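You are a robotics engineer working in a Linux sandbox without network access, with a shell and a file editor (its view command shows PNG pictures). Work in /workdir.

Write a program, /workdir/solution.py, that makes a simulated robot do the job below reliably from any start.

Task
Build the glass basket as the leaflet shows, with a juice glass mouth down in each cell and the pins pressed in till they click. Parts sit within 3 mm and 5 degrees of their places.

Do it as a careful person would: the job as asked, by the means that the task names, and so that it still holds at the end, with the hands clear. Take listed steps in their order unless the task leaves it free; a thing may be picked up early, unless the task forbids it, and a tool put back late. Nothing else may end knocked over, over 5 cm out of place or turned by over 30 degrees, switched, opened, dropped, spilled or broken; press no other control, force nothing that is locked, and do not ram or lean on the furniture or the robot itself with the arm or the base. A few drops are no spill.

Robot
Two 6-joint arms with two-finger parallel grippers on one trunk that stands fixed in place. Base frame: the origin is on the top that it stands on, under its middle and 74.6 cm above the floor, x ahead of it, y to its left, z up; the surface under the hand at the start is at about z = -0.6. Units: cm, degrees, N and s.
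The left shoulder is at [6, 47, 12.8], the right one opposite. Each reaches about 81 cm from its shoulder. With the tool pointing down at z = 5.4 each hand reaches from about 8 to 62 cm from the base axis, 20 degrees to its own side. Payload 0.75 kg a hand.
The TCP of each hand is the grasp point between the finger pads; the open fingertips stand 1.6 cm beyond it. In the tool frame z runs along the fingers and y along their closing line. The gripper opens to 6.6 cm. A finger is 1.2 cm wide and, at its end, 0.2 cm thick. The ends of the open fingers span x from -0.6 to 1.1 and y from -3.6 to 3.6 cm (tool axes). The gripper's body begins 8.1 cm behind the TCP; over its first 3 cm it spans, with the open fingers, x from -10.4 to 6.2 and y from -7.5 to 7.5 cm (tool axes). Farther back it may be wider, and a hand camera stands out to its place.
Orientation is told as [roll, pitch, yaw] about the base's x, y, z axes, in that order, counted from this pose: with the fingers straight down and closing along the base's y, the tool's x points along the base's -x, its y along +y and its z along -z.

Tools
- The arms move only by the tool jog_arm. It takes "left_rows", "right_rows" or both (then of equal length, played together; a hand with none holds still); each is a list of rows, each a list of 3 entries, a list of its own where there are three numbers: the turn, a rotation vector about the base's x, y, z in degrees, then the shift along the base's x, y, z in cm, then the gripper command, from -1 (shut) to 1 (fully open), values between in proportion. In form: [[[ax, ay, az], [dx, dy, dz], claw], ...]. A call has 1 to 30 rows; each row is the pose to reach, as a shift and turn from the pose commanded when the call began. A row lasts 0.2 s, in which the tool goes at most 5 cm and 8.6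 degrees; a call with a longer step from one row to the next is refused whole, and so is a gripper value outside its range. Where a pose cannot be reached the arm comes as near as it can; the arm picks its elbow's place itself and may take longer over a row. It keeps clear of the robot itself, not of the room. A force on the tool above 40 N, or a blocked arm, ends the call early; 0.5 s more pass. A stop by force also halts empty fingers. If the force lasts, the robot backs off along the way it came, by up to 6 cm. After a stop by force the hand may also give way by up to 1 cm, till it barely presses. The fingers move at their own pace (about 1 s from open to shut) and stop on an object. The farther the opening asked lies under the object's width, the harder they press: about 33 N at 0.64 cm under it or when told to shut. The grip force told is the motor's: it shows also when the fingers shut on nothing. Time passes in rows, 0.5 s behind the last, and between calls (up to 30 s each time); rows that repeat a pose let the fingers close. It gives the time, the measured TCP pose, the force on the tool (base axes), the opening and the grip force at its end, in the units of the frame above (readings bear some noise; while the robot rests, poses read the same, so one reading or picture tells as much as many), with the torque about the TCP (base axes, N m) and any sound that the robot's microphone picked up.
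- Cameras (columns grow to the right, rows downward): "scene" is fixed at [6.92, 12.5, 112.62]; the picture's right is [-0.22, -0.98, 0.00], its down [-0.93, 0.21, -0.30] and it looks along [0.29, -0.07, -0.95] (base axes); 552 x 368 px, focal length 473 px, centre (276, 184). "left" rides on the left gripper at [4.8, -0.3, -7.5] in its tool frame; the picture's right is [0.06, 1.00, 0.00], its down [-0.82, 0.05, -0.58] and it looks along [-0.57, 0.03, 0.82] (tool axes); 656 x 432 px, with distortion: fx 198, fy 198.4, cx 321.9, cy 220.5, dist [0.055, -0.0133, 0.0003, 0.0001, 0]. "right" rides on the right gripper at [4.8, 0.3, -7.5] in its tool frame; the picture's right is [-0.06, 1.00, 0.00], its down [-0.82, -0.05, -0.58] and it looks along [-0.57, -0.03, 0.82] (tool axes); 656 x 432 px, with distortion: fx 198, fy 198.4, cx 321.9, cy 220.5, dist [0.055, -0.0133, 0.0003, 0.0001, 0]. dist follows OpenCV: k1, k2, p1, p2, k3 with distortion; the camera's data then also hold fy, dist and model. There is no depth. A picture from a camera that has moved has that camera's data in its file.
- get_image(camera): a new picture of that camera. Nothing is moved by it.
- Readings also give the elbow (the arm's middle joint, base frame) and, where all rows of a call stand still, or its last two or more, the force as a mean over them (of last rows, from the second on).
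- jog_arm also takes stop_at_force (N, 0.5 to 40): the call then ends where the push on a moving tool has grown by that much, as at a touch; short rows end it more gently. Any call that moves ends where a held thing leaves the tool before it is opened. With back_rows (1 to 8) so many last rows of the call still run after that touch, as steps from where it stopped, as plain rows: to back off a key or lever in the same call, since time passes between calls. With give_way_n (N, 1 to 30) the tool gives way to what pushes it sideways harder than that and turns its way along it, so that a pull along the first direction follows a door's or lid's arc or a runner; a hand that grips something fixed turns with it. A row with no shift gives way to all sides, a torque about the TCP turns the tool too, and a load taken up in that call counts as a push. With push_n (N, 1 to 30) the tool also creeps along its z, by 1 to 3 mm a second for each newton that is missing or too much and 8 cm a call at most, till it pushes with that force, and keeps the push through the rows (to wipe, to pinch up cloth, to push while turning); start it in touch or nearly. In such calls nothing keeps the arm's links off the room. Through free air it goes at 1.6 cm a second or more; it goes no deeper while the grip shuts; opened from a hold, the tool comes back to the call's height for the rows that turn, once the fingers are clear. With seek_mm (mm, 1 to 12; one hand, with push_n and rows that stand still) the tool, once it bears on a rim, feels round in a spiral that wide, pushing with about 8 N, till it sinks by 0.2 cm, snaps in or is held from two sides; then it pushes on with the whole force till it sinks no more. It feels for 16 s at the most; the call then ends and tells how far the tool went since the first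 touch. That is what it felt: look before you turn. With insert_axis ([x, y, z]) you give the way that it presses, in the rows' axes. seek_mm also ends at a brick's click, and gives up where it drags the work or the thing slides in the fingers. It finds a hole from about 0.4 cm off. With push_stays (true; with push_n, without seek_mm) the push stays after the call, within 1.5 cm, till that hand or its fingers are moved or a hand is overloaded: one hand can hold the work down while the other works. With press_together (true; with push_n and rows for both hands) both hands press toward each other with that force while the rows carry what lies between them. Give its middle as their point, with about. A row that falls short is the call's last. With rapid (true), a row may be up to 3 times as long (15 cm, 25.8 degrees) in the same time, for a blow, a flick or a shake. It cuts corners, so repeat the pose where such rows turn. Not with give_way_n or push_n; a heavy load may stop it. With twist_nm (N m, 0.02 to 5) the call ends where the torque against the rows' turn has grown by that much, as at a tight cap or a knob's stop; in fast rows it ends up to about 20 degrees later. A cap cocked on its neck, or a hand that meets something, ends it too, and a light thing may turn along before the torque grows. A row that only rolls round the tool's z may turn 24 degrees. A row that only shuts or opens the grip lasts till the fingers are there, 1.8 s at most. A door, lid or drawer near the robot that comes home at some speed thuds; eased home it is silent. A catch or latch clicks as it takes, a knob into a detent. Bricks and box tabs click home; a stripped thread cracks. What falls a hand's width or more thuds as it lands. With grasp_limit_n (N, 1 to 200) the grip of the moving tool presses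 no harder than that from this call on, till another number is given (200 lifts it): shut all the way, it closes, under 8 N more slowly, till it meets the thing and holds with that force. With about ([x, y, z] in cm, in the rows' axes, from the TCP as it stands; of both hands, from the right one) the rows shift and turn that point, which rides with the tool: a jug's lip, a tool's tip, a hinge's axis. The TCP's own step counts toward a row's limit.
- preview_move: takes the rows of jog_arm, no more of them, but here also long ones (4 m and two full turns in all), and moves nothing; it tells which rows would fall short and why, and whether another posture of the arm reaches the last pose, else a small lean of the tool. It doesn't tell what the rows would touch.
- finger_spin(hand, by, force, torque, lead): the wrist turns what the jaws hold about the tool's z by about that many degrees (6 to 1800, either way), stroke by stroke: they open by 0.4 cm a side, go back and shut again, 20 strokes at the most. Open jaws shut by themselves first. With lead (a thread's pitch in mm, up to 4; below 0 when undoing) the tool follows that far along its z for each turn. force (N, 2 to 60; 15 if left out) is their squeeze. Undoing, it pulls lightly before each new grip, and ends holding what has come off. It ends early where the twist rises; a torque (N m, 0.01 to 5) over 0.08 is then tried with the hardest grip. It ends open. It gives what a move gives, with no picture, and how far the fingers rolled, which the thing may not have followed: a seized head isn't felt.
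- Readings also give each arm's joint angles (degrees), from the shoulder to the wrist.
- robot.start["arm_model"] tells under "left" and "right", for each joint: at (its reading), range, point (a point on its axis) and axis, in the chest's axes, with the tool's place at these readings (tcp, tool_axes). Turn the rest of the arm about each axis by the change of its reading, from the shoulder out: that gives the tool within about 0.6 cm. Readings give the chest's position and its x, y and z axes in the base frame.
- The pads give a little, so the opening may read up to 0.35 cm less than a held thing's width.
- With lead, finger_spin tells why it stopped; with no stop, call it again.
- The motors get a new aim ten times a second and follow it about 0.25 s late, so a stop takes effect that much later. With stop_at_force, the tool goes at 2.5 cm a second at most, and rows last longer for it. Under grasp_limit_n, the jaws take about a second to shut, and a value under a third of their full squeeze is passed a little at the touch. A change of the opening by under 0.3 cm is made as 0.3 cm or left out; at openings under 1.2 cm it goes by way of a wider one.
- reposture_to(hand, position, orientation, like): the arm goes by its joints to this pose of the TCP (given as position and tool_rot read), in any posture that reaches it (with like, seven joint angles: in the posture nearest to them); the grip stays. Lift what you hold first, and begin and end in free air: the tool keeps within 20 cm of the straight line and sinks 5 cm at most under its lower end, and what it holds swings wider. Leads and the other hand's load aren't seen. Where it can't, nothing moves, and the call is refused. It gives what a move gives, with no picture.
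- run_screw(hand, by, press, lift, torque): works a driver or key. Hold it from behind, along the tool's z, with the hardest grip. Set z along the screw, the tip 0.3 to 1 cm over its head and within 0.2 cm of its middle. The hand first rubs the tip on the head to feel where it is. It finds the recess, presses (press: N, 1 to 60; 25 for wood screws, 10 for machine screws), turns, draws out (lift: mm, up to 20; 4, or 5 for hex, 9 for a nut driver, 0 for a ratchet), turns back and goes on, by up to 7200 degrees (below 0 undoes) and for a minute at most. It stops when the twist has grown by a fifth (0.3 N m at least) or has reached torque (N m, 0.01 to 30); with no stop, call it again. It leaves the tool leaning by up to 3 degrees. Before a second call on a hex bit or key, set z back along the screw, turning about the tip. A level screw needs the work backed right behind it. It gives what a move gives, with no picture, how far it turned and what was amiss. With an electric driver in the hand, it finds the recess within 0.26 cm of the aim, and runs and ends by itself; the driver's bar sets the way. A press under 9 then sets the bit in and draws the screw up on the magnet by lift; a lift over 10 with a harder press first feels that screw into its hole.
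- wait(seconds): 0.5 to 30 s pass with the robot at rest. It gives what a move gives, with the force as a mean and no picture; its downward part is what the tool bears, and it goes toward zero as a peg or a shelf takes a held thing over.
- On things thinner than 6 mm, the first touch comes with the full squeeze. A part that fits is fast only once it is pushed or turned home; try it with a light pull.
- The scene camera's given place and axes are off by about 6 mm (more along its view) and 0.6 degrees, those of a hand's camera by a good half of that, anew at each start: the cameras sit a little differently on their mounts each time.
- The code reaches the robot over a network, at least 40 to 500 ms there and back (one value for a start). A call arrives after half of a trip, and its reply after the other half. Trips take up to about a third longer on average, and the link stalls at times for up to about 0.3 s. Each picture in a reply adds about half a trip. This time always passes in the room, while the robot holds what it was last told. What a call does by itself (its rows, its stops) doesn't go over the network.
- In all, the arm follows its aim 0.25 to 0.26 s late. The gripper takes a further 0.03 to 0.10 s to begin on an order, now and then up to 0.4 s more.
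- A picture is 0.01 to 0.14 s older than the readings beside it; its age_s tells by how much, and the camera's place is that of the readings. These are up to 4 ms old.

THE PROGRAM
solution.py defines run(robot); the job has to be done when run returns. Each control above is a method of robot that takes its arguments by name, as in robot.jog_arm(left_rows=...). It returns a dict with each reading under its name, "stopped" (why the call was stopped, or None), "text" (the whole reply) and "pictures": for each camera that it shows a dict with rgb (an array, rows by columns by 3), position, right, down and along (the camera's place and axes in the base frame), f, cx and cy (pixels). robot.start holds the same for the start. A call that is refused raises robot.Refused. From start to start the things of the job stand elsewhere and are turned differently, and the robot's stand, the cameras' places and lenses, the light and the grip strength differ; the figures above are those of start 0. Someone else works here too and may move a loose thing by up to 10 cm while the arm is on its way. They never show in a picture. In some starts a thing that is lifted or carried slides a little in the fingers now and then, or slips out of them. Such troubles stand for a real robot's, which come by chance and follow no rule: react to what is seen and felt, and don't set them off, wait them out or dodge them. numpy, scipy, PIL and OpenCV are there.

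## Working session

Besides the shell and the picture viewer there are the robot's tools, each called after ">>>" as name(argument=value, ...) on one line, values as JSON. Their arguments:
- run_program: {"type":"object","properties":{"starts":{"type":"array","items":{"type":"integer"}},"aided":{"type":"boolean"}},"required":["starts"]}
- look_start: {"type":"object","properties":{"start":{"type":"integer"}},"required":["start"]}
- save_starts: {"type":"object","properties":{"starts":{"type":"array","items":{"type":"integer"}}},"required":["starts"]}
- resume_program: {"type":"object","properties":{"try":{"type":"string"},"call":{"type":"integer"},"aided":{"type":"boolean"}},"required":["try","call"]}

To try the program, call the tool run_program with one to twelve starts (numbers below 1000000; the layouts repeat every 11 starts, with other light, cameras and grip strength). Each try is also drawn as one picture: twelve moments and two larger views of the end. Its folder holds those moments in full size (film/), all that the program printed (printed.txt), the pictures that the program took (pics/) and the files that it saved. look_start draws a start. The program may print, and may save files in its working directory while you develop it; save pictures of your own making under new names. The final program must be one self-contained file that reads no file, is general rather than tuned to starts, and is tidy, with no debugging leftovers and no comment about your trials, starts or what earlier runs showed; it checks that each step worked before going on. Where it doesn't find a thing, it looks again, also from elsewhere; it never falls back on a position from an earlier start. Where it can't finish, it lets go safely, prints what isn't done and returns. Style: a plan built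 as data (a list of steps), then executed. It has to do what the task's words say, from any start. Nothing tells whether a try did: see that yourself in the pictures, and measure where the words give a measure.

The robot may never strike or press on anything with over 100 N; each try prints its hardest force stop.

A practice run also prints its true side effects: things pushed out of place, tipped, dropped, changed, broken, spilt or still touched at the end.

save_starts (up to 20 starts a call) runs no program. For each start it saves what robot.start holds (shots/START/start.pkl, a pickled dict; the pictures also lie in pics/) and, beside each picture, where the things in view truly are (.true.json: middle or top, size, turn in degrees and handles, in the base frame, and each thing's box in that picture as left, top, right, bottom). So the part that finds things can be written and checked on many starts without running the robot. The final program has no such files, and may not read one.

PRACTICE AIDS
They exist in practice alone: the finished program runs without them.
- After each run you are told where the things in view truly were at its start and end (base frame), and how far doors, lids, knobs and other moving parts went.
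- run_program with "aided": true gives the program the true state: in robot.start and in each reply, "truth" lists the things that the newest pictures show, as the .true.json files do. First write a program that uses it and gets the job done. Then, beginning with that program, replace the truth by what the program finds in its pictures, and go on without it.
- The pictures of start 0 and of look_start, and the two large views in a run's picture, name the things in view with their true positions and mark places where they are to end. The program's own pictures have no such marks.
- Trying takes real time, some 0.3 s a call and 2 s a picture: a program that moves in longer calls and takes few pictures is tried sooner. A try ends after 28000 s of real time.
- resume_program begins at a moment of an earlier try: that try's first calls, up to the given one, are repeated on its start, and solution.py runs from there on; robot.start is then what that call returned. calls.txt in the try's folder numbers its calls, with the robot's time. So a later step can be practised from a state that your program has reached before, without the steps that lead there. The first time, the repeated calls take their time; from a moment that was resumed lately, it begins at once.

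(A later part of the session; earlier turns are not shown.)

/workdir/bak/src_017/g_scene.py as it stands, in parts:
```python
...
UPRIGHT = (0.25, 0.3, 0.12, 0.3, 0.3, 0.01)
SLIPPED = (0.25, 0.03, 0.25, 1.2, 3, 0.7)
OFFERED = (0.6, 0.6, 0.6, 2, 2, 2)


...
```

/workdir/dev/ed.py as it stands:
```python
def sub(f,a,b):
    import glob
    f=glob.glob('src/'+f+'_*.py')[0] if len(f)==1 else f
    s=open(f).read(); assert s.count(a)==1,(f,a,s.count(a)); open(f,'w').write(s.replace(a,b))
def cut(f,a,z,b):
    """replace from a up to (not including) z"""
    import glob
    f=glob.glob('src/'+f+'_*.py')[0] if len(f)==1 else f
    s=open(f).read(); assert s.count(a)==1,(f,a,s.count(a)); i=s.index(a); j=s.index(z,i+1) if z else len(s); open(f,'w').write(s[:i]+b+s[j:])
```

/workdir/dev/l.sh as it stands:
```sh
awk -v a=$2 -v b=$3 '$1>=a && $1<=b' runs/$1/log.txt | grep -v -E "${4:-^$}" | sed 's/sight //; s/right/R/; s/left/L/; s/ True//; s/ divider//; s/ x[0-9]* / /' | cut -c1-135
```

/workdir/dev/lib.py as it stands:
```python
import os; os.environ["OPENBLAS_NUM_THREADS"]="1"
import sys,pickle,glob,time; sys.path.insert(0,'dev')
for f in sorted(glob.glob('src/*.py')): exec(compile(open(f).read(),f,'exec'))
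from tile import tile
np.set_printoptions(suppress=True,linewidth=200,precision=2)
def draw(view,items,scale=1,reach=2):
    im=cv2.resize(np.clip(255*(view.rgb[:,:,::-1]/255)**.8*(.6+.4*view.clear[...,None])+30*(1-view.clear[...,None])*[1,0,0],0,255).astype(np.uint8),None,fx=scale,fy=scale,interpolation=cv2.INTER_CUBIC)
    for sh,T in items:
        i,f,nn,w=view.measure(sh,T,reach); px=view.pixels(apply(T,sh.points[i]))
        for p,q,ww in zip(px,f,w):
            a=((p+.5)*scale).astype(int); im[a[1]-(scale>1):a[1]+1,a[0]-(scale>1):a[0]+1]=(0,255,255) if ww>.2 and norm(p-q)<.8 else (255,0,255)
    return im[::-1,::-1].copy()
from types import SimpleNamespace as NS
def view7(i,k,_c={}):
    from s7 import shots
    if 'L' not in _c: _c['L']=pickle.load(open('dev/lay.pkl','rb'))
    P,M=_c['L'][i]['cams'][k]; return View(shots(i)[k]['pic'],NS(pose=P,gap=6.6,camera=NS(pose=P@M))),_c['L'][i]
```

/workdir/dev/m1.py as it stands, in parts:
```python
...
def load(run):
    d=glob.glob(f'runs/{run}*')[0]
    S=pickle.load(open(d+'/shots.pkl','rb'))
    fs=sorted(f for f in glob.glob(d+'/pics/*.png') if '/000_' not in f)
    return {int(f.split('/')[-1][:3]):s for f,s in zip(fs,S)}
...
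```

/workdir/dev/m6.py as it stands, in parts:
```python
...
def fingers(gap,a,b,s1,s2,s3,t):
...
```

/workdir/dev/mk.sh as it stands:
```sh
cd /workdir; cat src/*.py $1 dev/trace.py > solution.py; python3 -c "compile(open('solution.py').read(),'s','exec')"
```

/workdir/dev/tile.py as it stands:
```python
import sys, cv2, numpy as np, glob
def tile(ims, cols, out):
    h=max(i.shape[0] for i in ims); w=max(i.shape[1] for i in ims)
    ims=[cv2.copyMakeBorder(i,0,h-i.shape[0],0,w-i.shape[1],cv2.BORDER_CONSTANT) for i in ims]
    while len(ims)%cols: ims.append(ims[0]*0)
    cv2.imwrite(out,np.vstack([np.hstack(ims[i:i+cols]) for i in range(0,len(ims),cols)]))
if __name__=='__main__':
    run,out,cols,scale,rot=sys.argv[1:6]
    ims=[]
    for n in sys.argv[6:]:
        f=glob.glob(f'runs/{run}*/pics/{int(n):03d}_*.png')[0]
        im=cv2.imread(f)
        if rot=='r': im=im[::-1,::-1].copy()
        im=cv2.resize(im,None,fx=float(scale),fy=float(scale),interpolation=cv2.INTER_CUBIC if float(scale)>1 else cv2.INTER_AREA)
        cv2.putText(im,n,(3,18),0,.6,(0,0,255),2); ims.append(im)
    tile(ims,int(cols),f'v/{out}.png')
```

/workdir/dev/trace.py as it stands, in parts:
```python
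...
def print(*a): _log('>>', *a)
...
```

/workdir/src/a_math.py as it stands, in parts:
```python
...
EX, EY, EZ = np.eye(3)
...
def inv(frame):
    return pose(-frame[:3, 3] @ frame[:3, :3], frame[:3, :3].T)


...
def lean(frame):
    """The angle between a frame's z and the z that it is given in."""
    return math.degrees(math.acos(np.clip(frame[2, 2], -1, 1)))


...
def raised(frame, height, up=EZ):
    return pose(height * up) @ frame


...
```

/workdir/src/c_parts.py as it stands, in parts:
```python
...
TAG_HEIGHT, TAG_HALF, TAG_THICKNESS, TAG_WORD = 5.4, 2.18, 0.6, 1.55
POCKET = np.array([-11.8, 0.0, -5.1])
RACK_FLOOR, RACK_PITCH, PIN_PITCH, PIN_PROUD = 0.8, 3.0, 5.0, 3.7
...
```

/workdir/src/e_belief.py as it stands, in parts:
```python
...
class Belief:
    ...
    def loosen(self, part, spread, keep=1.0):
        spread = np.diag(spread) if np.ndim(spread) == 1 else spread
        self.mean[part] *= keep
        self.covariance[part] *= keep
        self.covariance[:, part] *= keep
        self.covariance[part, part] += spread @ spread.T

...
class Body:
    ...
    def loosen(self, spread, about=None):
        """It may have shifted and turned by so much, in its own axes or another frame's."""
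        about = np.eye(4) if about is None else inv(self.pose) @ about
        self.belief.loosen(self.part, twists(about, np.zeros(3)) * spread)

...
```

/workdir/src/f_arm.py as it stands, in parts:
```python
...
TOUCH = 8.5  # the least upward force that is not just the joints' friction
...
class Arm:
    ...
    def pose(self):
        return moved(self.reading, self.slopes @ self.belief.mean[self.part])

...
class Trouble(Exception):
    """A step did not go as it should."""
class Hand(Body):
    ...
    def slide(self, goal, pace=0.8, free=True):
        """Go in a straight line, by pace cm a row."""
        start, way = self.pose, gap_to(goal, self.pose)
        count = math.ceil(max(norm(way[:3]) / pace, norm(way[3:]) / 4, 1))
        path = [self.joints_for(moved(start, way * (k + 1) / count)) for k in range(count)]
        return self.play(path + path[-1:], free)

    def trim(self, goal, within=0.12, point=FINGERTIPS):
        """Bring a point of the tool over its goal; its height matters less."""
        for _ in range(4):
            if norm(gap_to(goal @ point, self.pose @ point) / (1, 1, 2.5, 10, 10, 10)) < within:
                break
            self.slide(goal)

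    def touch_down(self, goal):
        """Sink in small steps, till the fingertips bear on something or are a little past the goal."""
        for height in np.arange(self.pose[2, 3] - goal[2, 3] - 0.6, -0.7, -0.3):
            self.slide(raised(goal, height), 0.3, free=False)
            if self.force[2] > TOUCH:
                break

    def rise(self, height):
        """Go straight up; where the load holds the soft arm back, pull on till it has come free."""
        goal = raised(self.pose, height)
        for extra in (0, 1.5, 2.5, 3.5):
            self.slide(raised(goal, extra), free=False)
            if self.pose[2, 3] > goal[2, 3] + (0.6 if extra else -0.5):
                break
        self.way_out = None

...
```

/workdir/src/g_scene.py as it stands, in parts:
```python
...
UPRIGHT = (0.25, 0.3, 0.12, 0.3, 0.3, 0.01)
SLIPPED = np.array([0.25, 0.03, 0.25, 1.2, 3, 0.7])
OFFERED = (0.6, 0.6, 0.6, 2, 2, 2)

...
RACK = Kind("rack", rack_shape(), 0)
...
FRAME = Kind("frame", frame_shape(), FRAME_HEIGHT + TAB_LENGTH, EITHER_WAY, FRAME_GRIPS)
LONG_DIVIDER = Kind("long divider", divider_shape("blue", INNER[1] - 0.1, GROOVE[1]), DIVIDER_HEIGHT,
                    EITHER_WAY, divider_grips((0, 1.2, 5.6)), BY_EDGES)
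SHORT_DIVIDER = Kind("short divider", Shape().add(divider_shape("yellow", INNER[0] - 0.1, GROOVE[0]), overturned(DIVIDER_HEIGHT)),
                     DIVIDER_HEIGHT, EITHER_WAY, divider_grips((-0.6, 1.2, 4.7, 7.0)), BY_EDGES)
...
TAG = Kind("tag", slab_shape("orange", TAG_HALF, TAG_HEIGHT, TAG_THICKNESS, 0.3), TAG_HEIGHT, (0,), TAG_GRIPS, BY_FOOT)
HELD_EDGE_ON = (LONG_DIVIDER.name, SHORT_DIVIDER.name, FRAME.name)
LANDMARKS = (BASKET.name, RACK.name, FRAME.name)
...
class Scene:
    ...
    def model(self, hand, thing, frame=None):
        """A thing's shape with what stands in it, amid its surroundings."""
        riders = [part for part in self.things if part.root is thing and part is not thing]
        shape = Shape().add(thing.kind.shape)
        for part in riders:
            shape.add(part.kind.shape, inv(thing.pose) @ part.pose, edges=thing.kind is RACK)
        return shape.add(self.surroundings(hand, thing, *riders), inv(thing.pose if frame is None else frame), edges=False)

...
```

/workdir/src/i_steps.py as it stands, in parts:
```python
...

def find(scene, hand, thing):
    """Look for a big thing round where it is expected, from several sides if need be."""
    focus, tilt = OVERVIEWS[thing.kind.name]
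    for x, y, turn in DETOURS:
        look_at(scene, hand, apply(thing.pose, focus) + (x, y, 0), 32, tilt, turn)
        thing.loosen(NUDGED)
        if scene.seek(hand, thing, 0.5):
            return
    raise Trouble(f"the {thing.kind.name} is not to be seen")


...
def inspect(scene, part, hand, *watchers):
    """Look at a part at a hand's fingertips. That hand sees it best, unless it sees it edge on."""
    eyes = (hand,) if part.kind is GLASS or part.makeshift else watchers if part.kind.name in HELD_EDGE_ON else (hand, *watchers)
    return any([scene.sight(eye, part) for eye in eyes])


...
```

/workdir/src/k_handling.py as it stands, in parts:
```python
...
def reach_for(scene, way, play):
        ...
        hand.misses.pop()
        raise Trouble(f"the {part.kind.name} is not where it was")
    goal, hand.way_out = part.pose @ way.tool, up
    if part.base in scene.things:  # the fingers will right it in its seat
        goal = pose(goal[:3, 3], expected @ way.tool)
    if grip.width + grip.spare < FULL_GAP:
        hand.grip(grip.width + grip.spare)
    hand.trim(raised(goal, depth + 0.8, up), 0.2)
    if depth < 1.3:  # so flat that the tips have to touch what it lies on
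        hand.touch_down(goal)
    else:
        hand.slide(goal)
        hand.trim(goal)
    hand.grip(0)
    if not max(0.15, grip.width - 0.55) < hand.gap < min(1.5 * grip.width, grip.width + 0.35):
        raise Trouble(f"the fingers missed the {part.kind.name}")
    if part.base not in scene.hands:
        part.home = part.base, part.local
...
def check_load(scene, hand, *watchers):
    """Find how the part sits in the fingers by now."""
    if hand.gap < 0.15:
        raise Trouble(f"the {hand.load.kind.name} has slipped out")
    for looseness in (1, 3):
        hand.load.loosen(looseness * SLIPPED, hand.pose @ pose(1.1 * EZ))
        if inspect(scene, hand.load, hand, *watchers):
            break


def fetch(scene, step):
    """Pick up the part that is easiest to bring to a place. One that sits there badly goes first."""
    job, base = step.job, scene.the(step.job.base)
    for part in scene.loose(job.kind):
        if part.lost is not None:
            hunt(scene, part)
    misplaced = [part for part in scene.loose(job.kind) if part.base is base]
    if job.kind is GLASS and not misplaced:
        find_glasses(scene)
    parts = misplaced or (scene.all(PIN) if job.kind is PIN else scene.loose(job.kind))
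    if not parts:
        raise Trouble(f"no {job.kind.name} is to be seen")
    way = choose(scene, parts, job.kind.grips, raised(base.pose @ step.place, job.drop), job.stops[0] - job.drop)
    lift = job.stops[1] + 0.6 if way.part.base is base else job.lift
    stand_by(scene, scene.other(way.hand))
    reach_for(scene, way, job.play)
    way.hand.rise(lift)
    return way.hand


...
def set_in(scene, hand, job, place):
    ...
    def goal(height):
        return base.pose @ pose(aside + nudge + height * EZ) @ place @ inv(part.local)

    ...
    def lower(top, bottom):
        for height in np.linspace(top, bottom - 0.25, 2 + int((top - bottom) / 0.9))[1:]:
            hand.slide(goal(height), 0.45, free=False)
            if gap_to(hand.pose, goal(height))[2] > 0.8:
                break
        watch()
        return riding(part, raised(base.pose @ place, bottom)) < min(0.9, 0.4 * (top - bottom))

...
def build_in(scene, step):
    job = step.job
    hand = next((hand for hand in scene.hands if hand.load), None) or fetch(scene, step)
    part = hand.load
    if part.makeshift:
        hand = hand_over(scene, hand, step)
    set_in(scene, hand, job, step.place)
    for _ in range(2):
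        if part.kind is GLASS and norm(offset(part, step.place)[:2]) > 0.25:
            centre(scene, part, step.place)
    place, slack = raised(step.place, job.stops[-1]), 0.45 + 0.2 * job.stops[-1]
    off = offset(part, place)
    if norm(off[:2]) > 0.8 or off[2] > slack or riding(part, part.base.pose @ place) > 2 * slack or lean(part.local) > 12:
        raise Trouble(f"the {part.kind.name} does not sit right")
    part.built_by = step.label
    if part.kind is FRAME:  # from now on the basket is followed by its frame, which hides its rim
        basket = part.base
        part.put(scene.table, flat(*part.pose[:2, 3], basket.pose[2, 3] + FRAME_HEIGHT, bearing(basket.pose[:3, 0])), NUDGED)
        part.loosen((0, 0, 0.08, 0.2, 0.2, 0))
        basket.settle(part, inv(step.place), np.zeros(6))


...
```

```bash
cd /workdir && sh dev/l.sh 019_start6 499 518 'travel' | head -12; sh dev/l.sh 019_start6 601 660 'grip' | head -48
```

```text
499 grip R 6.6 6.61 0.1 moved [.09 -.02 .11 .27 -.27 -.27]
500 slide R [55.1 -14.9 15.3] off [.01 .04 .01 -.14 .13 -.06] F [5.5 4.8 -2.4] gap 6.61
500 ?? TROUBLE dropped on purpose
501 grip R 0 0.0 26.4 moved [-.13 -.14 -.12 -.44 .56 -.08]
503 grip R 6.6 6.61 0.1 moved [.03 -.01 .01 -.03 -.08 -.16]
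505 R pic505 frame 0.84 n607 [-.01 .01 -0 .08 -0 .01] at [30.6 2.79 11.2]
505 seek R pic505 frame 0.84 n607 [-.01 .01 -0 .08 -0 .01] at [30.6 2.79 11.2]
508 R pic508 rack False 0.37 n241 [-.05 -.09 .01 .1 -.03 .33] at [49.9 2.88 .18]
508 seek R pic508 rack False 0.37 n241 [-.05 -.09 .01 .1 -.03 .33] at [49.9 2.88 .18]
510 R pic510 rack False 0.42 n144 [-.07 -.17 -.01 .03 .12 .44] at [49.9 2.88 .18]
510 seek R pic510 rack False 0.42 n144 [-.07 -.17 -.01 .03 .12 .44] at [49.9 2.88 .18]
512 R pic512 rack False 0.39 n168 [-.03 -.07 0 .12 .13 .31] at [49.9 2.88 .18]
601 R pic601 rack 0.64 n200 [-.08 -.24 .19 .13 .11 .09] at [49.9 2.5 .16]
601 >> hunted tag [1.07 1.07 1.07 1.07 1.07 1.07 .65 .65] at [56.1 -24.1 3.33] z [.89 .12 .44] [.44 .03 -.9]
601 == choose tag 3.4 R tip [.22 0 -4.06] tilt 75 skew 0 from [56.1 -24.1 3.33]
602 travel R [52.6 -24.4 7.74] off [-0 .15 -.01 -.19 -.32 -.09] q [29 29 79 -8 62 26]
603 R pic603 tag 0.92 n54 [-0 -.01 -0 .14 1.13 -.11] at [56.1 -24.1 3.33]
605 slide R [52.6 -24.4 6.1] off [-.07 -.01 -.05 -.06 -.32 .2] F [-1.1 -.1 .5] gap 6.58
606 slide R [52.6 -24.5 3.04] off [-.05 .03 .01 .17 .21 -.06] F [1.2 .1 2] gap 6.58
608 slide R [52.6 -24.5 6.02] off [.14 -.1 .09 -.05 -.21 -.29] F [1.4 1.1 -3.3] gap 4.3
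609 travel R [40.8 -.33 26] off [-.18 .19 .1 .27 .29 .21] q [74 42 58 -91 88 11]
610 R pic610 tag 0.98 n40 [-.03 -0 -.05 -.39 .44 .52] at [41.8 3.19 26.1]
610 == handover 0.3 L tilt 5 [41.8 3.19 26.1] [-.01 1 -0]
610 ** slow
613 travel L [42 7.32 26.1] off [-.17 .14 -.64 1.57 1.06 .83] q [-31 14 105 -106 57 30]
614 L pic614 tag 0.92 n51 [-.16 -.21 .02 -.21 .68 1.57] at [41.6 2.98 26.1]
616 slide L [41.9 5.42 26.1] off [-.04 .08 -.24 .81 .18 .3] F [-5.2 4.3 .2] gap 5.98
617 slide L [41.9 2.73 26.1] off [-.13 -.04 -.29 .42 .31 .19] F [-3.8 4.6 0] gap 5.98
618 slide L [41.9 2.73 26.1] off [.17 .06 -.04 .15 .07 .3] F [-4.9 3.1 -.3] gap 5.98
619 slide L [41.9 2.73 26.1] off [.05 -.04 .05 -.05 .04 .11] F [-2.8 1 0] gap 5.98
622 slide R [36.1 1.06 26.2] off [-.01 .02 -.15 -.33 .12 .4] F [-.4 -7.5 .2] gap 5.18
624 travel R [13.6 -13.2 31.1] off [.21 -.13 .16 -.45 -.08 -.57] q [81 -25 106 -7 62 12]
624 ** slow
627 travel L [19.2 1.46 12] off [-.69 .34 .08 1.29 .92 -1.56] q [-77 25 76 6 79 -84]
628 R pic628 frame 0.81 n509 [.07 .09 .02 -.02 -.05 .01] at [30.6 2.89 11.2]
629 L pic629 frame 0.87 n238 [-.02 -.1 .03 -.15 -.04 .04] at [30.6 2.84 11.2]
629 L pic629 tag 1.00 n47 [.01 -.01 .08 .52 .35 -.04] at [18.1 1.81 12.5]
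629 R pic628 tag 0.97 n23 [0 0 -0 -.02 .04 -.04] at [18.2 1.81 12.5]
630 slide L [19.2 1.5 12] off [-.15 .05 .09 .53 .16 -.2] F [1.4 -9.5 .5] gap 4.27
631 slide L [19.2 1.5 10.4] off [-.08 .08 -.05 .32 .1 -.33] F [.3 -.8 3.5] gap 4.27
632 R pic632 frame 0.81 n454 [-0 -0 .01 .01 .01 .02] at [30.6 2.84 11.2]
633 L pic633 frame 0.87 n200 [.02 0 .03 .03 .04 -.03] at [30.6 2.84 11.2]
633 L pic633 tag 1.00 n47 [-.03 -0 .04 .05 -.18 .01] at [18.7 1.52 10.7]
633 R pic632 tag 0.98 n21 [.01 -.01 -.02 .08 .06 .14] at [18.8 1.52 10.7]
634 slide L [19.2 1.51 9.75] off [-.06 .01 -0 -.02 .26 .32] F [1 -1.4 3.4] gap 4.27
635 slide L [19.2 1.51 8.99] off [-.13 -.05 .06 -.2 .12 .14] F [-2 -1.5 4.3] gap 4.27
636 slide L [19.2 1.51 8.23] off [-.2 -.12 .37 -.64 -.26 .22] F [-1.6 -2.7 10.9] gap 4.27
637 slide L [19.2 1.52 7.47] off [-.28 -.13 .71 -.82 -.4 .23] F [-3.5 .1 12.3] gap 4.27
638 slide L [19.2 1.52 6.7] off [-.35 -.14 1.12 -1.17 -.67 .21] F [-4.2 2.2 21.2] gap 4.27
639 R pic639 frame 0.82 n434 [.18 -.02 0 -0 .01 -.01] at [30.8 2.82 11.2]
640 L pic640 frame 0.84 n172 [-.02 -0 .02 -.04 .06 .02] at [30.8 2.82 11.2]
640 L pic640 tag 0.82 n45 [-.15 -.02 -.03 1.15 -7.08 .06] at [18.4 1.31 8.18]
640 R pic639 tag False 0.00 n5 [0 0 0 0 0 0] at [18.4 1.31 8.18]
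640 -- riding tag 0.93 [-.66 -.13 .8 .01 -7.81 .15]
641 slide L [18.9 1.39 11.9] off [.59 .26 -.97 .85 .1 .04] F [1.4 -1.9 -4.2] gap 4.27
642 R pic642 frame False 0.30 n483 [.88 .39 .02 -0 .03 -.24] at [30.8 2.82 11.2]
642 R pic642 frame False 0.30 n483 [.88 .39 .02 -0 .03 -.24] at [30.8 2.82 11.2]
642 seek R pic642 frame False 0.30 n483 [.88 .39 .02 -0 .03 -.24] at [30.8 2.82 11.2]
642 ?? TROUBLE the frame is not where it was
644 R pic644 frame 0.81 n506 [-.28 .01 -.01 -0 -.02 .02] at [30.5 2.83 11.2]
```

```bash
cd /workdir && python3 dev/show.py 019_start6 2 1 508 633 640 642 r407 r405; grep -E 'riding' runs/019_start6/log.txt | tail -22 | cut -c1-70 | tr '\n' ';'
```

```text
175 -- riding short divider 0.03 [-0 0 -.03 -.99 -.45 -0];198 -- riding short divider -0.0 [-.06 -.09 -.16 .74 1.03 .2];203 -- riding short divider -0.12 [-.12 -0 -.22 .28 .58 .32];208 -- riding short divider 0.07 [-.02 -0 -.01 .63 -.43 -.11];277 -- riding glass -0.11 [-.05 -.06 -.12 .27 .09 -.2];284 -- riding glass 0.26 [.02 -.05 .25 -0 -.13 -.29];289 -- riding glass 0.21 [.06 -.06 .21 -.01 -.06 -0];306 -- riding frame 0.15 [-.04 .07 .11 .09 -.11 -.06];310 -- riding frame 0.15 [-.03 .08 .09 .14 -.15 -.06];364 -- riding pin -0.02 [.12 .14 -.04 -1.05 .4 -.01];369 -- riding pin 0.01 [.09 .09 .01 -.39 -.15 15];640 -- riding tag 0.93 [-.66 -.13 .8 .01 -7.81 .15];658 -- riding tag 0.94 [-.57 -.07 .83 -.4 -6.11 -.24];669 -- riding tag 2.37 [-.45 .06 2.34 -.82 -.4 -.26];683 -- riding tag 2.34 [-.46 -.19 2.27 -1.77 -.25 .25];697 -- riding tag 2.29 [-.41 -.15 2.25 -.9 -.25 .21];708 -- riding tag 2.32 [-.44 -.26 2.28 -.95 .09 .26];722 -- riding tag 2.31 [-.41 -.32 2.26 -1.21 .28 .2];743 -- riding tag 2.31 [-.43 -.19 2.28 -.74 .14 -.01];764 -- riding tag 2.35 [-.46 -.24 2.29 -1.5 -.07 .13];778 -- riding tag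 2.33 [-.44 -.16 2.28 -1.38 -.23 .26];792 -- riding tag 2.3 [-.39 -.34 2.27 -.91 -.14 .22];
```

View /workdir/v/a.png

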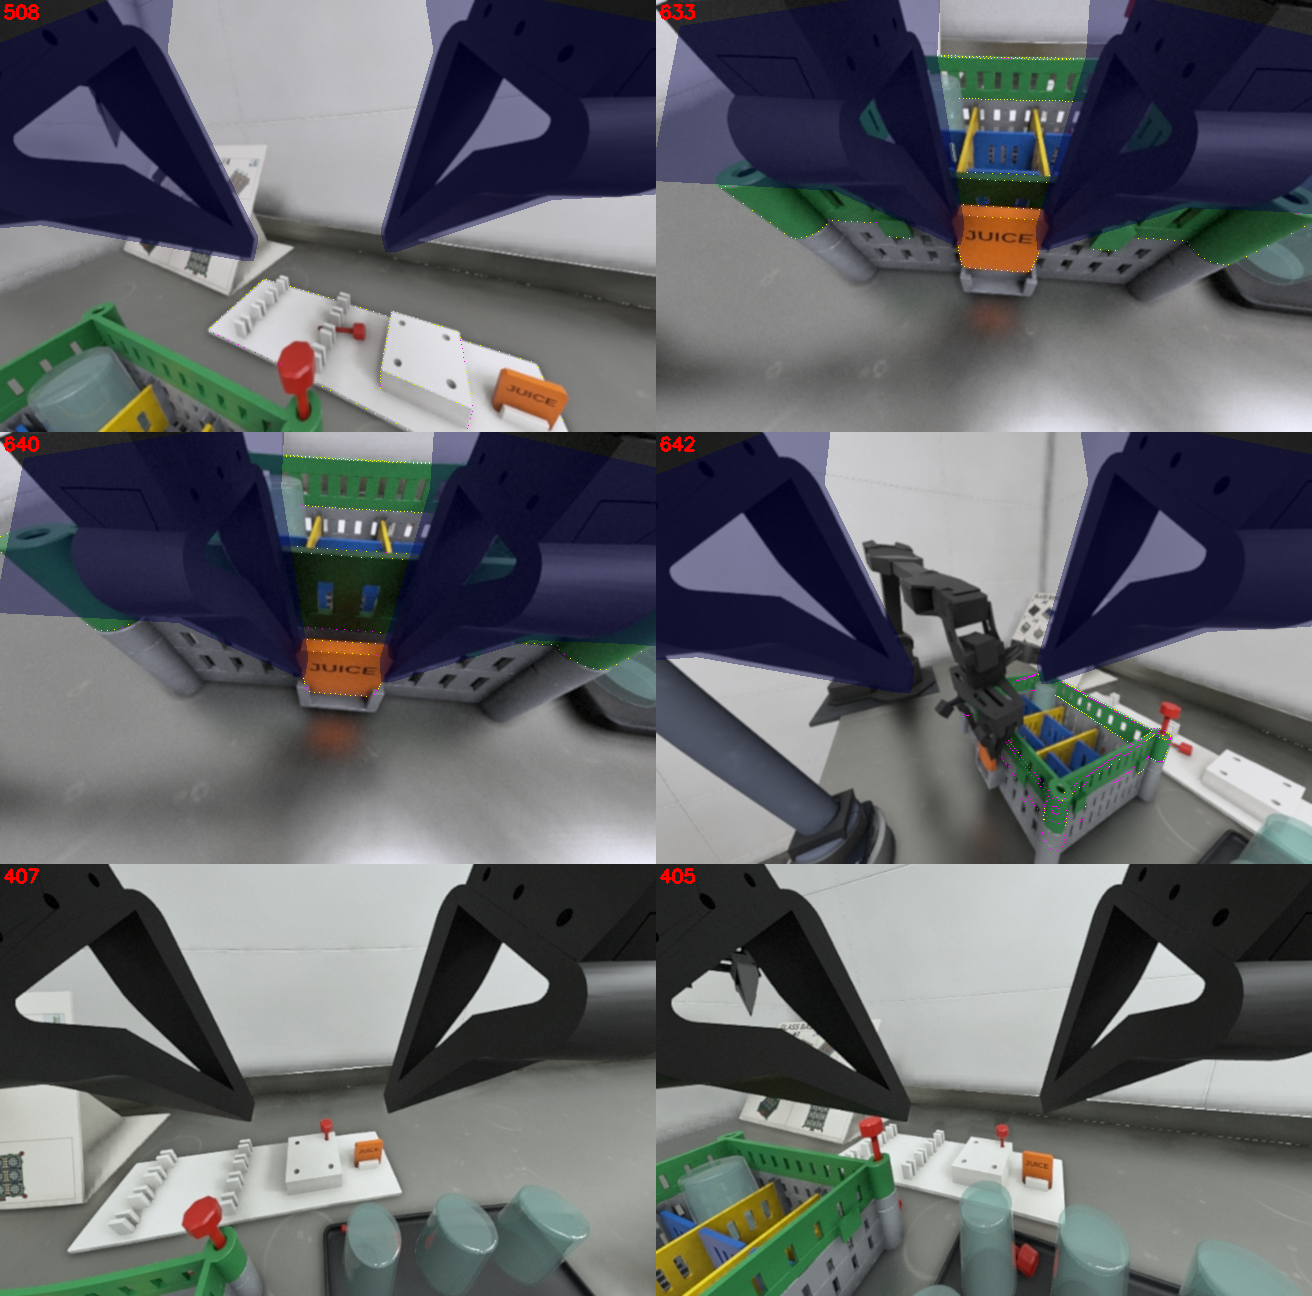

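```bash
cd /workdir && for d in runs/015_* runs/019_* runs/017_start0 runs/017_start8; do n=$(grep -m1 'riding tag' $d/log.txt | cut -d' ' -f1); echo -n "${d:5} "; awk -v n=$n '$1>=n-7 && $1<=n' $d/log.txt | grep slide | tail -5 | sed -E 's/.*slide (.)[a-z]* .*off \[([^ ]*) ([^ ]*) .*F \[[^ ]* [^ ]* ([^]]*)\].*/\2,\3:\4/' | tr '\n' ' '; grep -m1 'riding tag' $d/log.txt | cut -d' ' -f5- | tr '\n' ' '; grep 'placed tag' $d/log.txt | cut -d' ' -f5-7; done; sh dev/l.sh 019_start4 252 285 'grip|basket' | head -30
```

```text
015_start13 .02,.06:3.3 .05,-.05:2.5 -.08,-.07:3 -.09,-.08:3.1 -.11,-.08:2.2 -0.02 [-.17 -.04 -.04 .27 -.64 -.18] [-.13 -.05 -.11
015_start14 .07,.07:-2.1 -.05,-.02:-.4 -.04,-.03:1.6 -.02,-.04:2.5 -.02,-.05:5.3 -0.03 [-.13 -.05 -.06 .49 .76 .11] [-.14 -.03 -.05
015_start16 -.02,-.01:2.7 .01,-0:2.4 0,0:1.8 .01,-.03:2.8 .03,.06:2 0.01 [-.1 .05 -.01 .51 -.28 .03] [-.06 .05 -.1
015_start18 .06,-.02:.7 .02,-.05:.8 -0,-.06:.7 .01,-.06:3 -.01,-.05:6.1 -0.06 [-.03 -.03 -.07 .17 .49 .19] [-.06 -.03 -.04
015_start19 .05,-.04:-1 .06,-.05:2.9 .01,-.07:2.3 .02,-.08:2.3 -.03,-.07:5.2 -0.04 [-.03 -.02 -.06 .4 .41 -.07] [-.22 -0 -.17
015_start20 .05,-.08:1.2 -.02,0:1.5 -.03,-.05:2.6 -.1,-.06:2.7 -.07,-.03:6 -0.03 [-.17 .01 -.05 .39 .46 .17] [-.11 -.04 -.05
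015_start21 .02,-.02:-.4 .14,-.04:2.7 .04,.01:2.3 .03,-.02:2.5 .05,.04:3.1 -0.06 [-.03 .09 -.07 .2 -.15 -.21] [0 .12 -.11
015_start22 .02,-.04:2.7 0,-.07:1.5 .01,-.04:1.4 .01,-.04:2.7 -0,-.02:1.6 0.04 [-.01 .01 .03 .19 .26 -.11] [-.04 .02 -.05
019_start15 -.22,-.03:7.4 -.27,-.05:7 -.3,-.01:20.1 -.29,-.03:28.1 -.26,-.01:24.7 0.61 [-.46 .02 .49 2.16 -5.85 .33] [-.1 -.02 -.09
019_start4 -.04,-.01:3.5 -.1,-.12:3.7 -.17,-.12:9.7 -.24,-.13:14.5 -.3,-.19:19.7 0.82 [-.6 -.06 .72 -.11 -6.76 .14] [-.07 .1 -.15
019_start6 -.06,.01:3.4 -.13,-.05:4.3 -.2,-.12:10.9 -.28,-.13:12.3 -.35,-.14:21.2 0.93 [-.66 -.13 .8 .01 -7.81 .15] 019_start9 .09,-.02:1.1 .09,.2:2.8 -.06,.12:3.1 -.07,.12:3.4 -.05,.1:5.2 -0.06 [-.08 .04 -.07 -.3 -.65 .04] [.01 .06 -.14
017_start0 0,-.06:2.8 -.08,.04:1.8 -.04,.1:2.3 -.03,.13:2.2 -.02,.09:5.6 -0.07 [-.04 .07 -.08 -.26 .35 -.37] [-.07 .04 -.09
017_start8 -.01,.01:.2 -.02,.01:3.3 -.06,-.01:9 -.13,.02:14.2 -.23,.03:21 0.76 [-.35 .03 .7 -1.06 -2.6 .13] [-.02 -.01 -.03
252 L pic252 short 0.77 n109 [.05 -.02 -.1 .59 -.07 .8] at [41.9 -3.57 26]
252 == handover 1.6 R tilt 10 [41.9 -3.57 26] [.02 -1 -0]
252 ** slow
254 travel R [42 -7.7 21.4] off [.46 -.24 -.41 -1.07 .46 -.6] q [27 26 104 116 77 -137]
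255 R pic255 short 0.93 n118 [.01 .74 .8 .16 -.11 -.17] at [41.9 -2.83 26.8]
257 slide R [42 -5.24 22.2] off [.08 -.07 -.21 -.35 .27 -.46] F [-5.1 -4 1.3] gap 1.57
258 slide R [41.9 -2.17 22.2] off [-.15 .04 -.06 -.25 .17 -.09] F [-5.3 -4.1 .8] gap 1.57
259 slide R [41.9 -2.17 22.2] off [.06 -.06 .03 .14 .07 .01] F [-4.3 -3.3 1.5] gap 1.57
262 slide L [37.9 -.74 28.6] off [-.1 -.23 .41 -.49 -.28 -.21] F [-.1 -.5 -3.1] gap 6.4
265 travel L [46.2 24 28.5] off [.08 .47 -.28 .41 1.47 2.01] q [-15 15 68 -36 90 76]
267 travel R [30 2.78 13.6] off [-.57 .09 -.16 -.21 .49 .91] q [67 38 50 -8 87 60]
269 L pic268 short 0.76 n191 [-.46 -.04 .71 -1.58 1.32 -.18] at [33.4 3.32 14.8]
270 slide R [30.4 2.76 12.8] off [.15 -.12 .03 -.26 .24 -.06] F [5.1 12.4 1.2] gap 0.33
271 slide R [30.4 2.76 11.4] off [-.13 0 .06 .08 -.02 -.08] F [5.5 13 1] gap 0.33
273 L pic272 short 0.75 n223 [-.05 -.01 -.08 .68 -.32 .47] at [34.3 3.12 12.8]
274 slide R [30.4 2.8 10.9] off [-.11 -.21 -.08 -.22 -.11 .03] F [-3.3 -7.5 -.9] gap 0.33
275 slide R [30.4 2.8 10.9] off [-.09 -.05 -.05 -.13 -0 -.05] F [-1.8 -4.6 .4] gap 0.33
276 slide R [30.4 2.8 10.9] off [-.09 -.05 -.05 -.13 -0 -.05] F [-4.5 -8.1 .6] gap 0.33
277 slide R [30.4 2.8 10.9] off [-.02 .11 .07 .17 -.07 0] F [-5.3 -10 .2] gap 0.33
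278 slide R [30.4 2.8 10.1] off [.02 .24 .28 .53 .17 .08] F [.3 2.5 2.9] gap 0.33
279 slide R [30.4 2.81 9.25] off [.11 .39 1.12 1.28 -.34 .33] F [-1.5 -1.4 9.7] gap 0.33
281 L pic280 short 0.78 n218 [-.03 -.02 -.06 .01 .64 -.22] at [34.5 3.52 11.7]
281 -- riding short 1.73 [.06 .38 1.7 1.32 .28 .11]
282 slide R [30.5 3.21 13] off [.32 .2 .26 .11 -.21 .17] F [-1.5 -1.7 -.6] gap 0.33
284 L pic283 short 0.80 n209 [.08 -.01 .07 -1.45 -.18 -.33] at [34.9 3.69 14.6]
285 slide R [30.3 2.89 11.5] off [-.01 -.06 -.1 .21 .02 -.09] F [4.7 13.6 1.1] gap 0.33
```

```bash
cd /workdir && awk '$1>280 && $1<530' runs/019_start4/log.txt | grep -E 'riding|placed' | cut -d' ' -f1,6- | tr '\n' ';'; python3 dev/show.py 019_start4 2 2 272:170,180,500,390 280:170,180,500,390 r273:170,130,500,340 r281:170,130,500,340
```

```text
281 1.73 [.06 .38 1.7 1.32 .28 .11];293 1.7 [-.22 .35 1.6 .08 .54 -.41];308 -0.11 [.08 -.23 -.22 -.03 -.61 .1];313 2.58 [.09 -.22 2.42 1.09 -.83 .63];325 1.5 [.17 .2 1.47 .1 -.19 -1.11];337 1.59 [-.25 .27 1.51 -.09 .5 .1];349 1.57 [-.3 -.08 .54 -.13 -5.94 1.02];361 -0.31 [-.19 .44 -.33 .06 -.12 .04];366 3.11 [-.14 .47 2.8 .76 -1.78 .46];382 1.45 [-.51 -.18 .33 .47 -6.39 .56];394 1.44 [.13 .1 1.36 1.24 -.3 -.3];405 1.55 [-.28 .17 1.3 .05 1.47 -.16];419 1.41 [-.41 -.36 .19 .98 -6.9 .29];434 0.13 [-.24 .35 .09 .31 -.2 -.22];439 3.09 [-.16 .47 2.87 .44 -1.28 .08];456 1.6 [.04 -0 1.4 1.21 1.29 -.49];467 1.6 [.11 .13 1.2 .63 2.37 -.12];480 0.75 [-.37 -.06 .04 -.59 -4.21 .91];485 0.84 [-.06 -.09 .68 .58 -.91 1.54];490 [-.05 -.09 2.32 1.57 -1.12 .46];517 -0.1 [.03 -.05 -.17 -.65 -.47 .19];523 -0.2 [.06 -.1 -.28 -.19 .49 -.36];528 [.02 -.02 0 -3.07 -.05 -.01];528 0.03 [.02 -.02 0 -3.05 -.3 -.02];
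```

View /workdir/v/a.png

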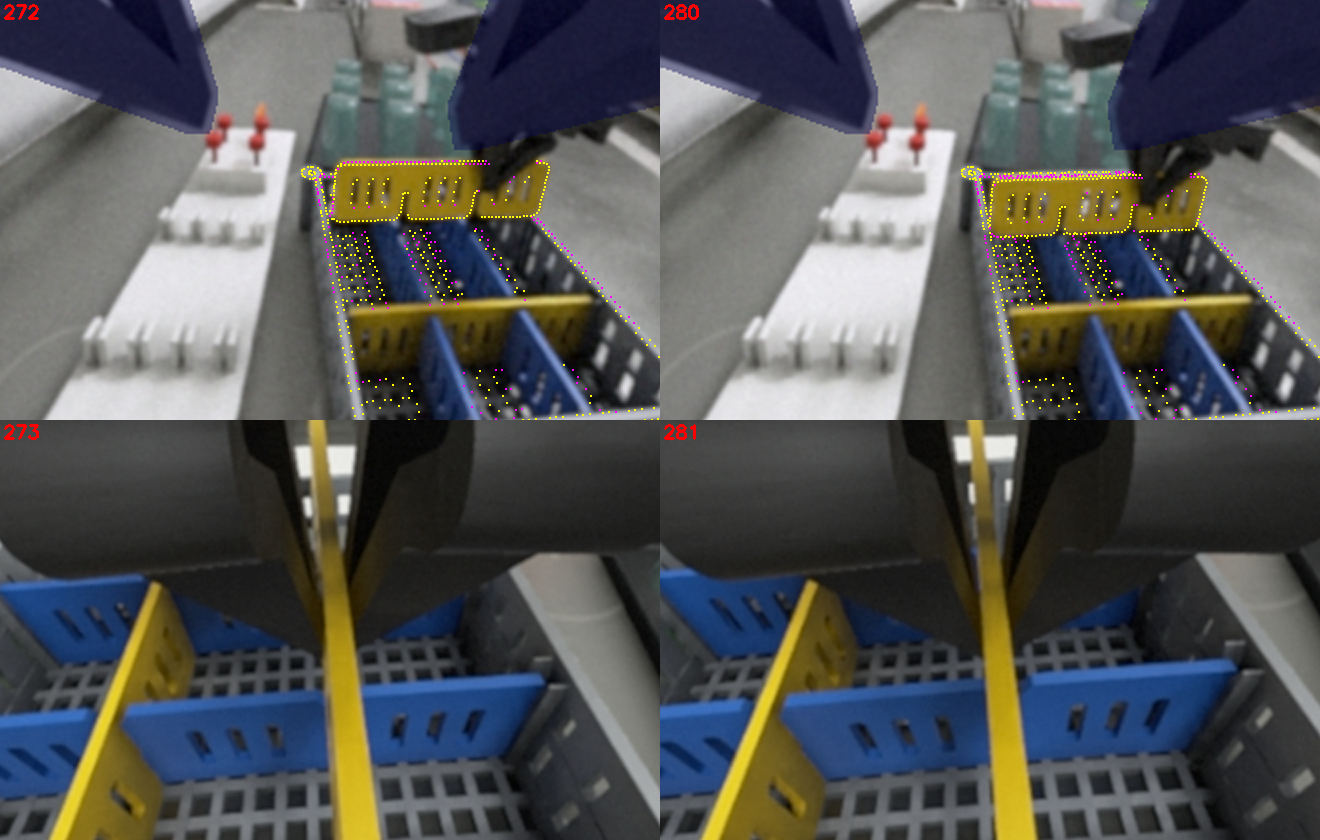

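```bash
cd /workdir && sh dev/l.sh 019_start4 267 313 'grip|travel' | cut -c1-110 | head -60
```

```text
268 L pic268 basket 0.68 n560 [-.16 -.1 .07 -.07 .09 0] at [34.1 6.96 6.54]
269 R pic269 basket 0.70 n620 [.13 -.01 -.01 .02 -.13 -.09] at [34.1 6.95 6.54]
269 L pic268 short 0.76 n191 [-.46 -.04 .71 -1.58 1.32 -.18] at [33.4 3.32 14.8]
270 slide R [30.4 2.76 12.8] off [.15 -.12 .03 -.26 .24 -.06] F [5.1 12.4 1.2] gap 0.33
271 slide R [30.4 2.76 11.4] off [-.13 0 .06 .08 -.02 -.08] F [5.5 13 1] gap 0.33
272 L pic272 basket 0.73 n531 [0 0 0 .01 -.02 .03] at [34.1 6.95 6.54]
273 R pic273 basket 0.69 n559 [-.03 -.01 0 -.03 -.04 -.07] at [34.1 6.96 6.56]
273 L pic272 short 0.75 n223 [-.05 -.01 -.08 .68 -.32 .47] at [34.3 3.12 12.8]
274 slide R [30.4 2.8 10.9] off [-.11 -.21 -.08 -.22 -.11 .03] F [-3.3 -7.5 -.9] gap 0.33
275 slide R [30.4 2.8 10.9] off [-.09 -.05 -.05 -.13 -0 -.05] F [-1.8 -4.6 .4] gap 0.33
276 slide R [30.4 2.8 10.9] off [-.09 -.05 -.05 -.13 -0 -.05] F [-4.5 -8.1 .6] gap 0.33
277 slide R [30.4 2.8 10.9] off [-.02 .11 .07 .17 -.07 0] F [-5.3 -10 .2] gap 0.33
278 slide R [30.4 2.8 10.1] off [.02 .24 .28 .53 .17 .08] F [.3 2.5 2.9] gap 0.33
279 slide R [30.4 2.81 9.25] off [.11 .39 1.12 1.28 -.34 .33] F [-1.5 -1.4 9.7] gap 0.33
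280 L pic280 basket 0.72 n581 [.01 -0 -0 .01 0 .03] at [34.1 6.96 6.56]
281 R pic281 basket 0.66 n519 [0 -.03 -.01 -.03 .01 -.05] at [34.1 6.95 6.57]
281 L pic280 short 0.78 n218 [-.03 -.02 -.06 .01 .64 -.22] at [34.5 3.52 11.7]
281 -- riding short 1.73 [.06 .38 1.7 1.32 .28 .11]
282 slide R [30.5 3.21 13] off [.32 .2 .26 .11 -.21 .17] F [-1.5 -1.7 -.6] gap 0.33
283 L pic283 basket 0.65 n557 [-0 0 0 0 0 -0] at [34.1 6.95 6.57]
284 R pic284 basket 0.74 n564 [-.01 .04 -.01 .05 .01 .07] at [34.1 6.95 6.58]
284 L pic283 short 0.80 n209 [.08 -.01 .07 -1.45 -.18 -.33] at [34.9 3.69 14.6]
285 slide R [30.3 2.89 11.5] off [-.01 -.06 -.1 .21 .02 -.09] F [4.7 13.6 1.1] gap 0.33
286 L pic286 basket 0.73 n531 [-0 -0 0 -0 -0 -.02] at [34.1 6.95 6.59]
287 R pic287 basket 0.64 n562 [-.01 -.02 .01 .02 .02 -0] at [34.1 6.95 6.6]
287 L pic286 short 0.77 n222 [-.02 -.02 -.03 .86 -.08 .45] at [34.3 3.13 12.8]
288 slide R [30.3 2.91 11] off [-.04 -.15 -.18 -.25 .17 .22] F [-4.2 -9.2 0] gap 0.33
289 slide R [30.3 2.91 11] off [.01 .05 -.03 -.15 .18 .23] F [-4.3 -9.5 .3] gap 0.33
290 slide R [30.3 2.91 10.1] off [-.01 .09 .26 .07 .01 .18] F [2.6 6.4 10.4] gap 0.33
291 slide R [30.3 2.91 9.28] off [-.04 .32 1.1 .72 -.41 -.19] F [-.8 2.3 14.4] gap 0.33
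292 L pic292 basket 0.69 n585 [.01 0 0 -0 -0 .01] at [34.1 6.95 6.6]
293 R pic293 basket 0.68 n513 [.04 -.03 -.01 -.06 .03 -.11] at [34.1 6.95 6.6]
293 L pic292 short 0.74 n213 [-.05 -.02 -.13 -.69 .99 -.31] at [34.2 3.49 11.6]
293 -- riding short 1.7 [-.22 .35 1.6 .08 .54 -.41]
294 slide R [30.3 3.26 13] off [.01 .12 .27 .09 0 -.04] F [4.7 7.5 -.4] gap 0.33
295 L pic295 basket 0.69 n565 [-0 0 0 0 -0 .01] at [34.1 6.95 6.6]
296 R pic296 basket 0.71 n603 [-.02 -.02 -.01 0 -.01 -0] at [34.1 6.94 6.59]
296 L pic295 short 0.76 n205 [.06 -.06 .04 -.23 .32 -.3] at [34.3 3.56 14.6]
297 slide R [30.4 2.74 11.6] off [-.18 -0 -.04 .12 .09 .19] F [3.7 12 1] gap 0.33
298 L pic298 basket 0.72 n533 [0 0 0 0 -0 -.01] at [34.1 6.94 6.59]
299 R pic299 basket 0.67 n566 [-0 .03 .01 .07 .03 0] at [34.1 6.95 6.58]
299 L pic298 short 0.75 n220 [.01 -.02 -.03 .87 0 .4] at [34.3 2.93 12.8]
300 slide R [30.4 2.78 11] off [-.03 -.15 -.1 -.14 .03 -.16] F [-4.2 -10.5 -.8] gap 0.33
301 slide R [30.4 2.78 11] off [.09 -.05 -.05 -.21 -.17 -.29] F [-3.7 -9.1 .9] gap 0.33
302 slide R [30.4 2.78 11] off [-.07 .04 -.02 .02 .25 .18] F [1.6 4.7 1] gap 0.33
303 slide R [30.4 2.78 11] off [.04 .14 -0 .35 -.01 -.06] F [3.2 9.4 .6] gap 0.33
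304 slide R [30.4 2.78 10.1] off [-.03 .03 -.04 .15 .07 .11] F [.7 2.7 2.3] gap 0.33
305 slide R [30.4 2.78 9.29] off [.1 -.11 .16 .17 -.02 -.08] F [.5 1.4 1.3] gap 0.33
306 slide R [30.4 2.78 8.44] off [.1 -.09 .02 .09 -.13 -.1] F [1.2 2.2 2.7] gap 0.33
307 L pic307 basket 0.67 n563 [.01 -0 0 -0 0 .05] at [34.1 6.95 6.58]
308 R pic308 basket 0.64 n405 [0 -.01 .01 -.01 -.08 -.05] at [34.1 6.95 6.58]
308 L pic307 short 0.76 n195 [-.02 .01 .02 -.13 -.56 .18] at [34.5 2.9 9.76]
308 -- riding short -0.11 [.08 -.23 -.22 -.03 -.61 .1]
309 slide R [30.5 2.79 7.83] off [.08 -.1 -.14 .03 -.3 -.18] F [.4 1.8 1.8] gap 0.33
310 slide R [30.5 2.79 6.94] off [.1 -.12 .1 .23 -.27 -.23] F [0 2.2 3.5] gap 0.33
311 slide R [30.5 2.79 6.05] off [.16 -.03 .87 .46 -.55 .02] F [.3 1 12.2] gap 0.33
312 L pic312 basket 0.66 n562 [.04 .06 0 -0 -0 .01] at [34.1 7.01 6.58]
313 R pic313 basket 0.70 n309 [.03 -.01 -0 -.09 .05 -.01] at [34.2 7.01 6.59]
313 L pic312 short 0.78 n176 [-.01 .02 -.02 .53 -.24 .61] at [34.6 2.97 8.21]
313 -- riding short 2.58 [.09 -.22 2.42 1.09 -.83 .63]
```

```bash
cd /workdir && cat > /tmp/x.py <<'E'
import sys; sys.path.insert(0,'dev')
from lib import *
for d in sorted(glob.glob('runs/015_*')+glob.glob('runs/019_*')):
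    F=pickle.load(open(d+'/trace.pkl','rb'))['fits']; out=[]; last=-99; tools={}
    for e in F:
        tools[e['side']]=e
        o=tools.get('left' if e['side']=='right' else 'right')
        if 'divider' in e['kind'] and o and abs(o['n']-e['n'])==1 and o['gap']<.6 and e['ok']:
            nrm=(inv(o['tool'])@e['pose'])[:3,0]; nrm=nrm*np.sign(nrm[1]); w=np.degrees(o['tool'][:3,:3]@np.cross(EY,nrm)); r=w[0 if e['kind'][0]=='s' else 1]
            if e['n']-last>14: out.append([e['kind'][0]+o['side'][0].upper()])
            out[-1].append(f'{r:.1f}'); last=e['n']
    print(d[5:],' | '.join(' '.join(o[:9]) for o in out))
E
python3 /tmp/x.py
```

```text
015_start13 lL 0.5 0.0 -0.4 -0.5 | lL 0.6 -0.3 -0.1 -0.2 | sR -0.8 -0.7 -0.9 -1.1 | sL -0.8 -1.1 -0.3 1.3 | sR -1.4 -0.8 -1.4 -1.0
015_start14 lL 2.4 1.6 0.5 -0.0 | lL -0.3 -0.3 -0.3 -0.5 | sL -1.0 -1.1 -0.2 1.5 | sL -0.5 -1.9 -0.6 0.4
015_start16 lL 2.4 2.5 0.4 -0.5 | lL -0.3 -0.4 -0.5 -0.8 | sR -0.5 -0.2 -0.3 -1.2 | sL -1.0 -1.0 -0.1 -0.2
015_start18 lL 1.1 -0.4 -0.6 -0.9 | lL -0.3 -0.7 -0.7 -1.0 | sL -0.9 -0.7 0.6 1.7 | sR -1.5 -0.9 -1.6 -1.9
015_start19 lL 2.9 1.3 0.6 0.0 | lL 0.4 0.4 0.3 0.1 | sL -1.4 -1.6 0.0 1.6 | sL -0.4 -2.4 0.1 -0.7 -0.8 -1.7 -0.2
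015_start20 lL 0.2 0.8 -0.4 -0.3 | lL -0.4 -0.4 -0.3 -0.7 | sL -1.4 -1.2 0.5 2.5 | sR -1.5 -0.7 -1.6 -1.5
015_start21 lL 0.9 0.8 0.5 -0.2 | lL -0.0 0.0 -0.3 -0.4 | sL -1.3 -1.6 -0.9 0.6 | sL -0.7 -0.6 -1.6 -0.3
015_start22 lL 2.2 1.7 0.3 -0.3 | lL -0.2 -0.4 -0.5 -0.7 | sR -0.2 -0.2 -0.3 -1.1 | sR -0.6 -0.4 -1.4 -1.2
019_start15 lL 0.1 -0.1 -0.1 -0.1 | lL 0.0 -0.1 0.0 -0.2 | sL -0.0 0.4 0.3 1.3 | sL 0.0 -0.1 -0.2 -0.2
019_start4 lL 0.6 2.3 0.3 -0.3 | lL 0.2 0.4 -0.1 -0.1 | sL 0.3 0.3 1.3 0.7 0.2 0.7 1.6 | sR -1.4 -0.8 -0.7 -2.2 -1.3 -1.9 -2.1 -1.2 | sR -2.0 -1.0 -1.5 -1.6
019_start6 lL 0.5 2.4 0.4 -0.3 | lL -0.3 -0.2 -0.6 -0.8 | sR -0.7 -0.6 -0.6 -0.7 | sL -0.6 -1.8 -0.8 -0.3
019_start9 lL 1.4 0.2 -0.1 -0.3 | lL -0.2 -0.3 -0.3 -0.8 | sL 0.2 -0.0 1.2 1.8 | sR -0.7 -0.9 -1.1 -0.8
```

```bash
cd /workdir
cat > /tmp/e4.py <<'E'
import sys; sys.path.insert(0,'dev')
from ed import *
sub('c','POCKET = np.array([-11.8,','POCKET = np.array([-11.9,')
sub('k','< min(0.9, 0.4 * (top - bottom))','< min(1.2, 0.4 * (top - bottom))')
sub('g','SLIPPED = np.array([0.25, 0.03, 0.25, 1.2, 3, 0.7])\n','SLIPPED = (0.25, 0.03, 0.25, 1.2, 3, 0.7)\nCLAMPED = (0.25, 0.03, 0.25, 0.1, 3, 0.4)\n')
sub('g','HELD_EDGE_ON = (LONG_DIVIDER.name, SHORT_DIVIDER.name, FRAME.name)','PLATES = (LONG_DIVIDER.name, SHORT_DIVIDER.name)\nHELD_EDGE_ON = (*PLATES, FRAME.name)')
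cut('k','    if hand.gap < 0.15:\n        raise','\n\n\ndef fetch','''    part = hand.load
    if hand.gap < 0.15:
        raise Trouble(f"the {part.kind.name} has slipped out")
    for spread in np.outer((1, 3), CLAMPED if part.kind.name in PLATES else SLIPPED):
        part.loosen(spread, hand.pose @ pose(1.1 * EZ))
        if inspect(scene, part, hand, *watchers):
            break''')
sub('k','''    if depth < 1.3:  # so flat that the tips have to touch what it lies on
        hand.touch_down(goal)''','''    if part.base is scene.table and 45 < lean(part.pose) < 135:
        hand.touch_down(goal, up)''')
cut('f','    def touch_down','    def rise','''    def touch_down(self, goal, up):
        """Sink, at last in small steps, till the fingertips bear on something or are a little past the goal."""
        self.trim(raised(goal, 1, up))
        for height in np.linspace(0.6, -0.6, 5):
            self.slide(raised(goal, height, up), 0.3, free=False)
            if self.force[2] > TOUCH:
                break

''')
sub('g','edges=thing.kind is RACK)','edges=thing.kind is RACK and part.lost is None)')
sub('i','def find(scene, hand, thing):','def find(scene, hand, thing, vital=True):')
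sub('i','''    raise Trouble(f"the {thing.kind.name} is not to be seen")''','''    if vital:
        raise Trouble(f"the {thing.kind.name} is not to be seen")''')
sub('k','find(scene, hand, thing)','find(scene, hand, thing, vital=thing.kind is not RACK)')
E
python3 /tmp/e4.py; sh dev/mk.sh; cp -r src bak/src_020
```

```text
(no output)
```

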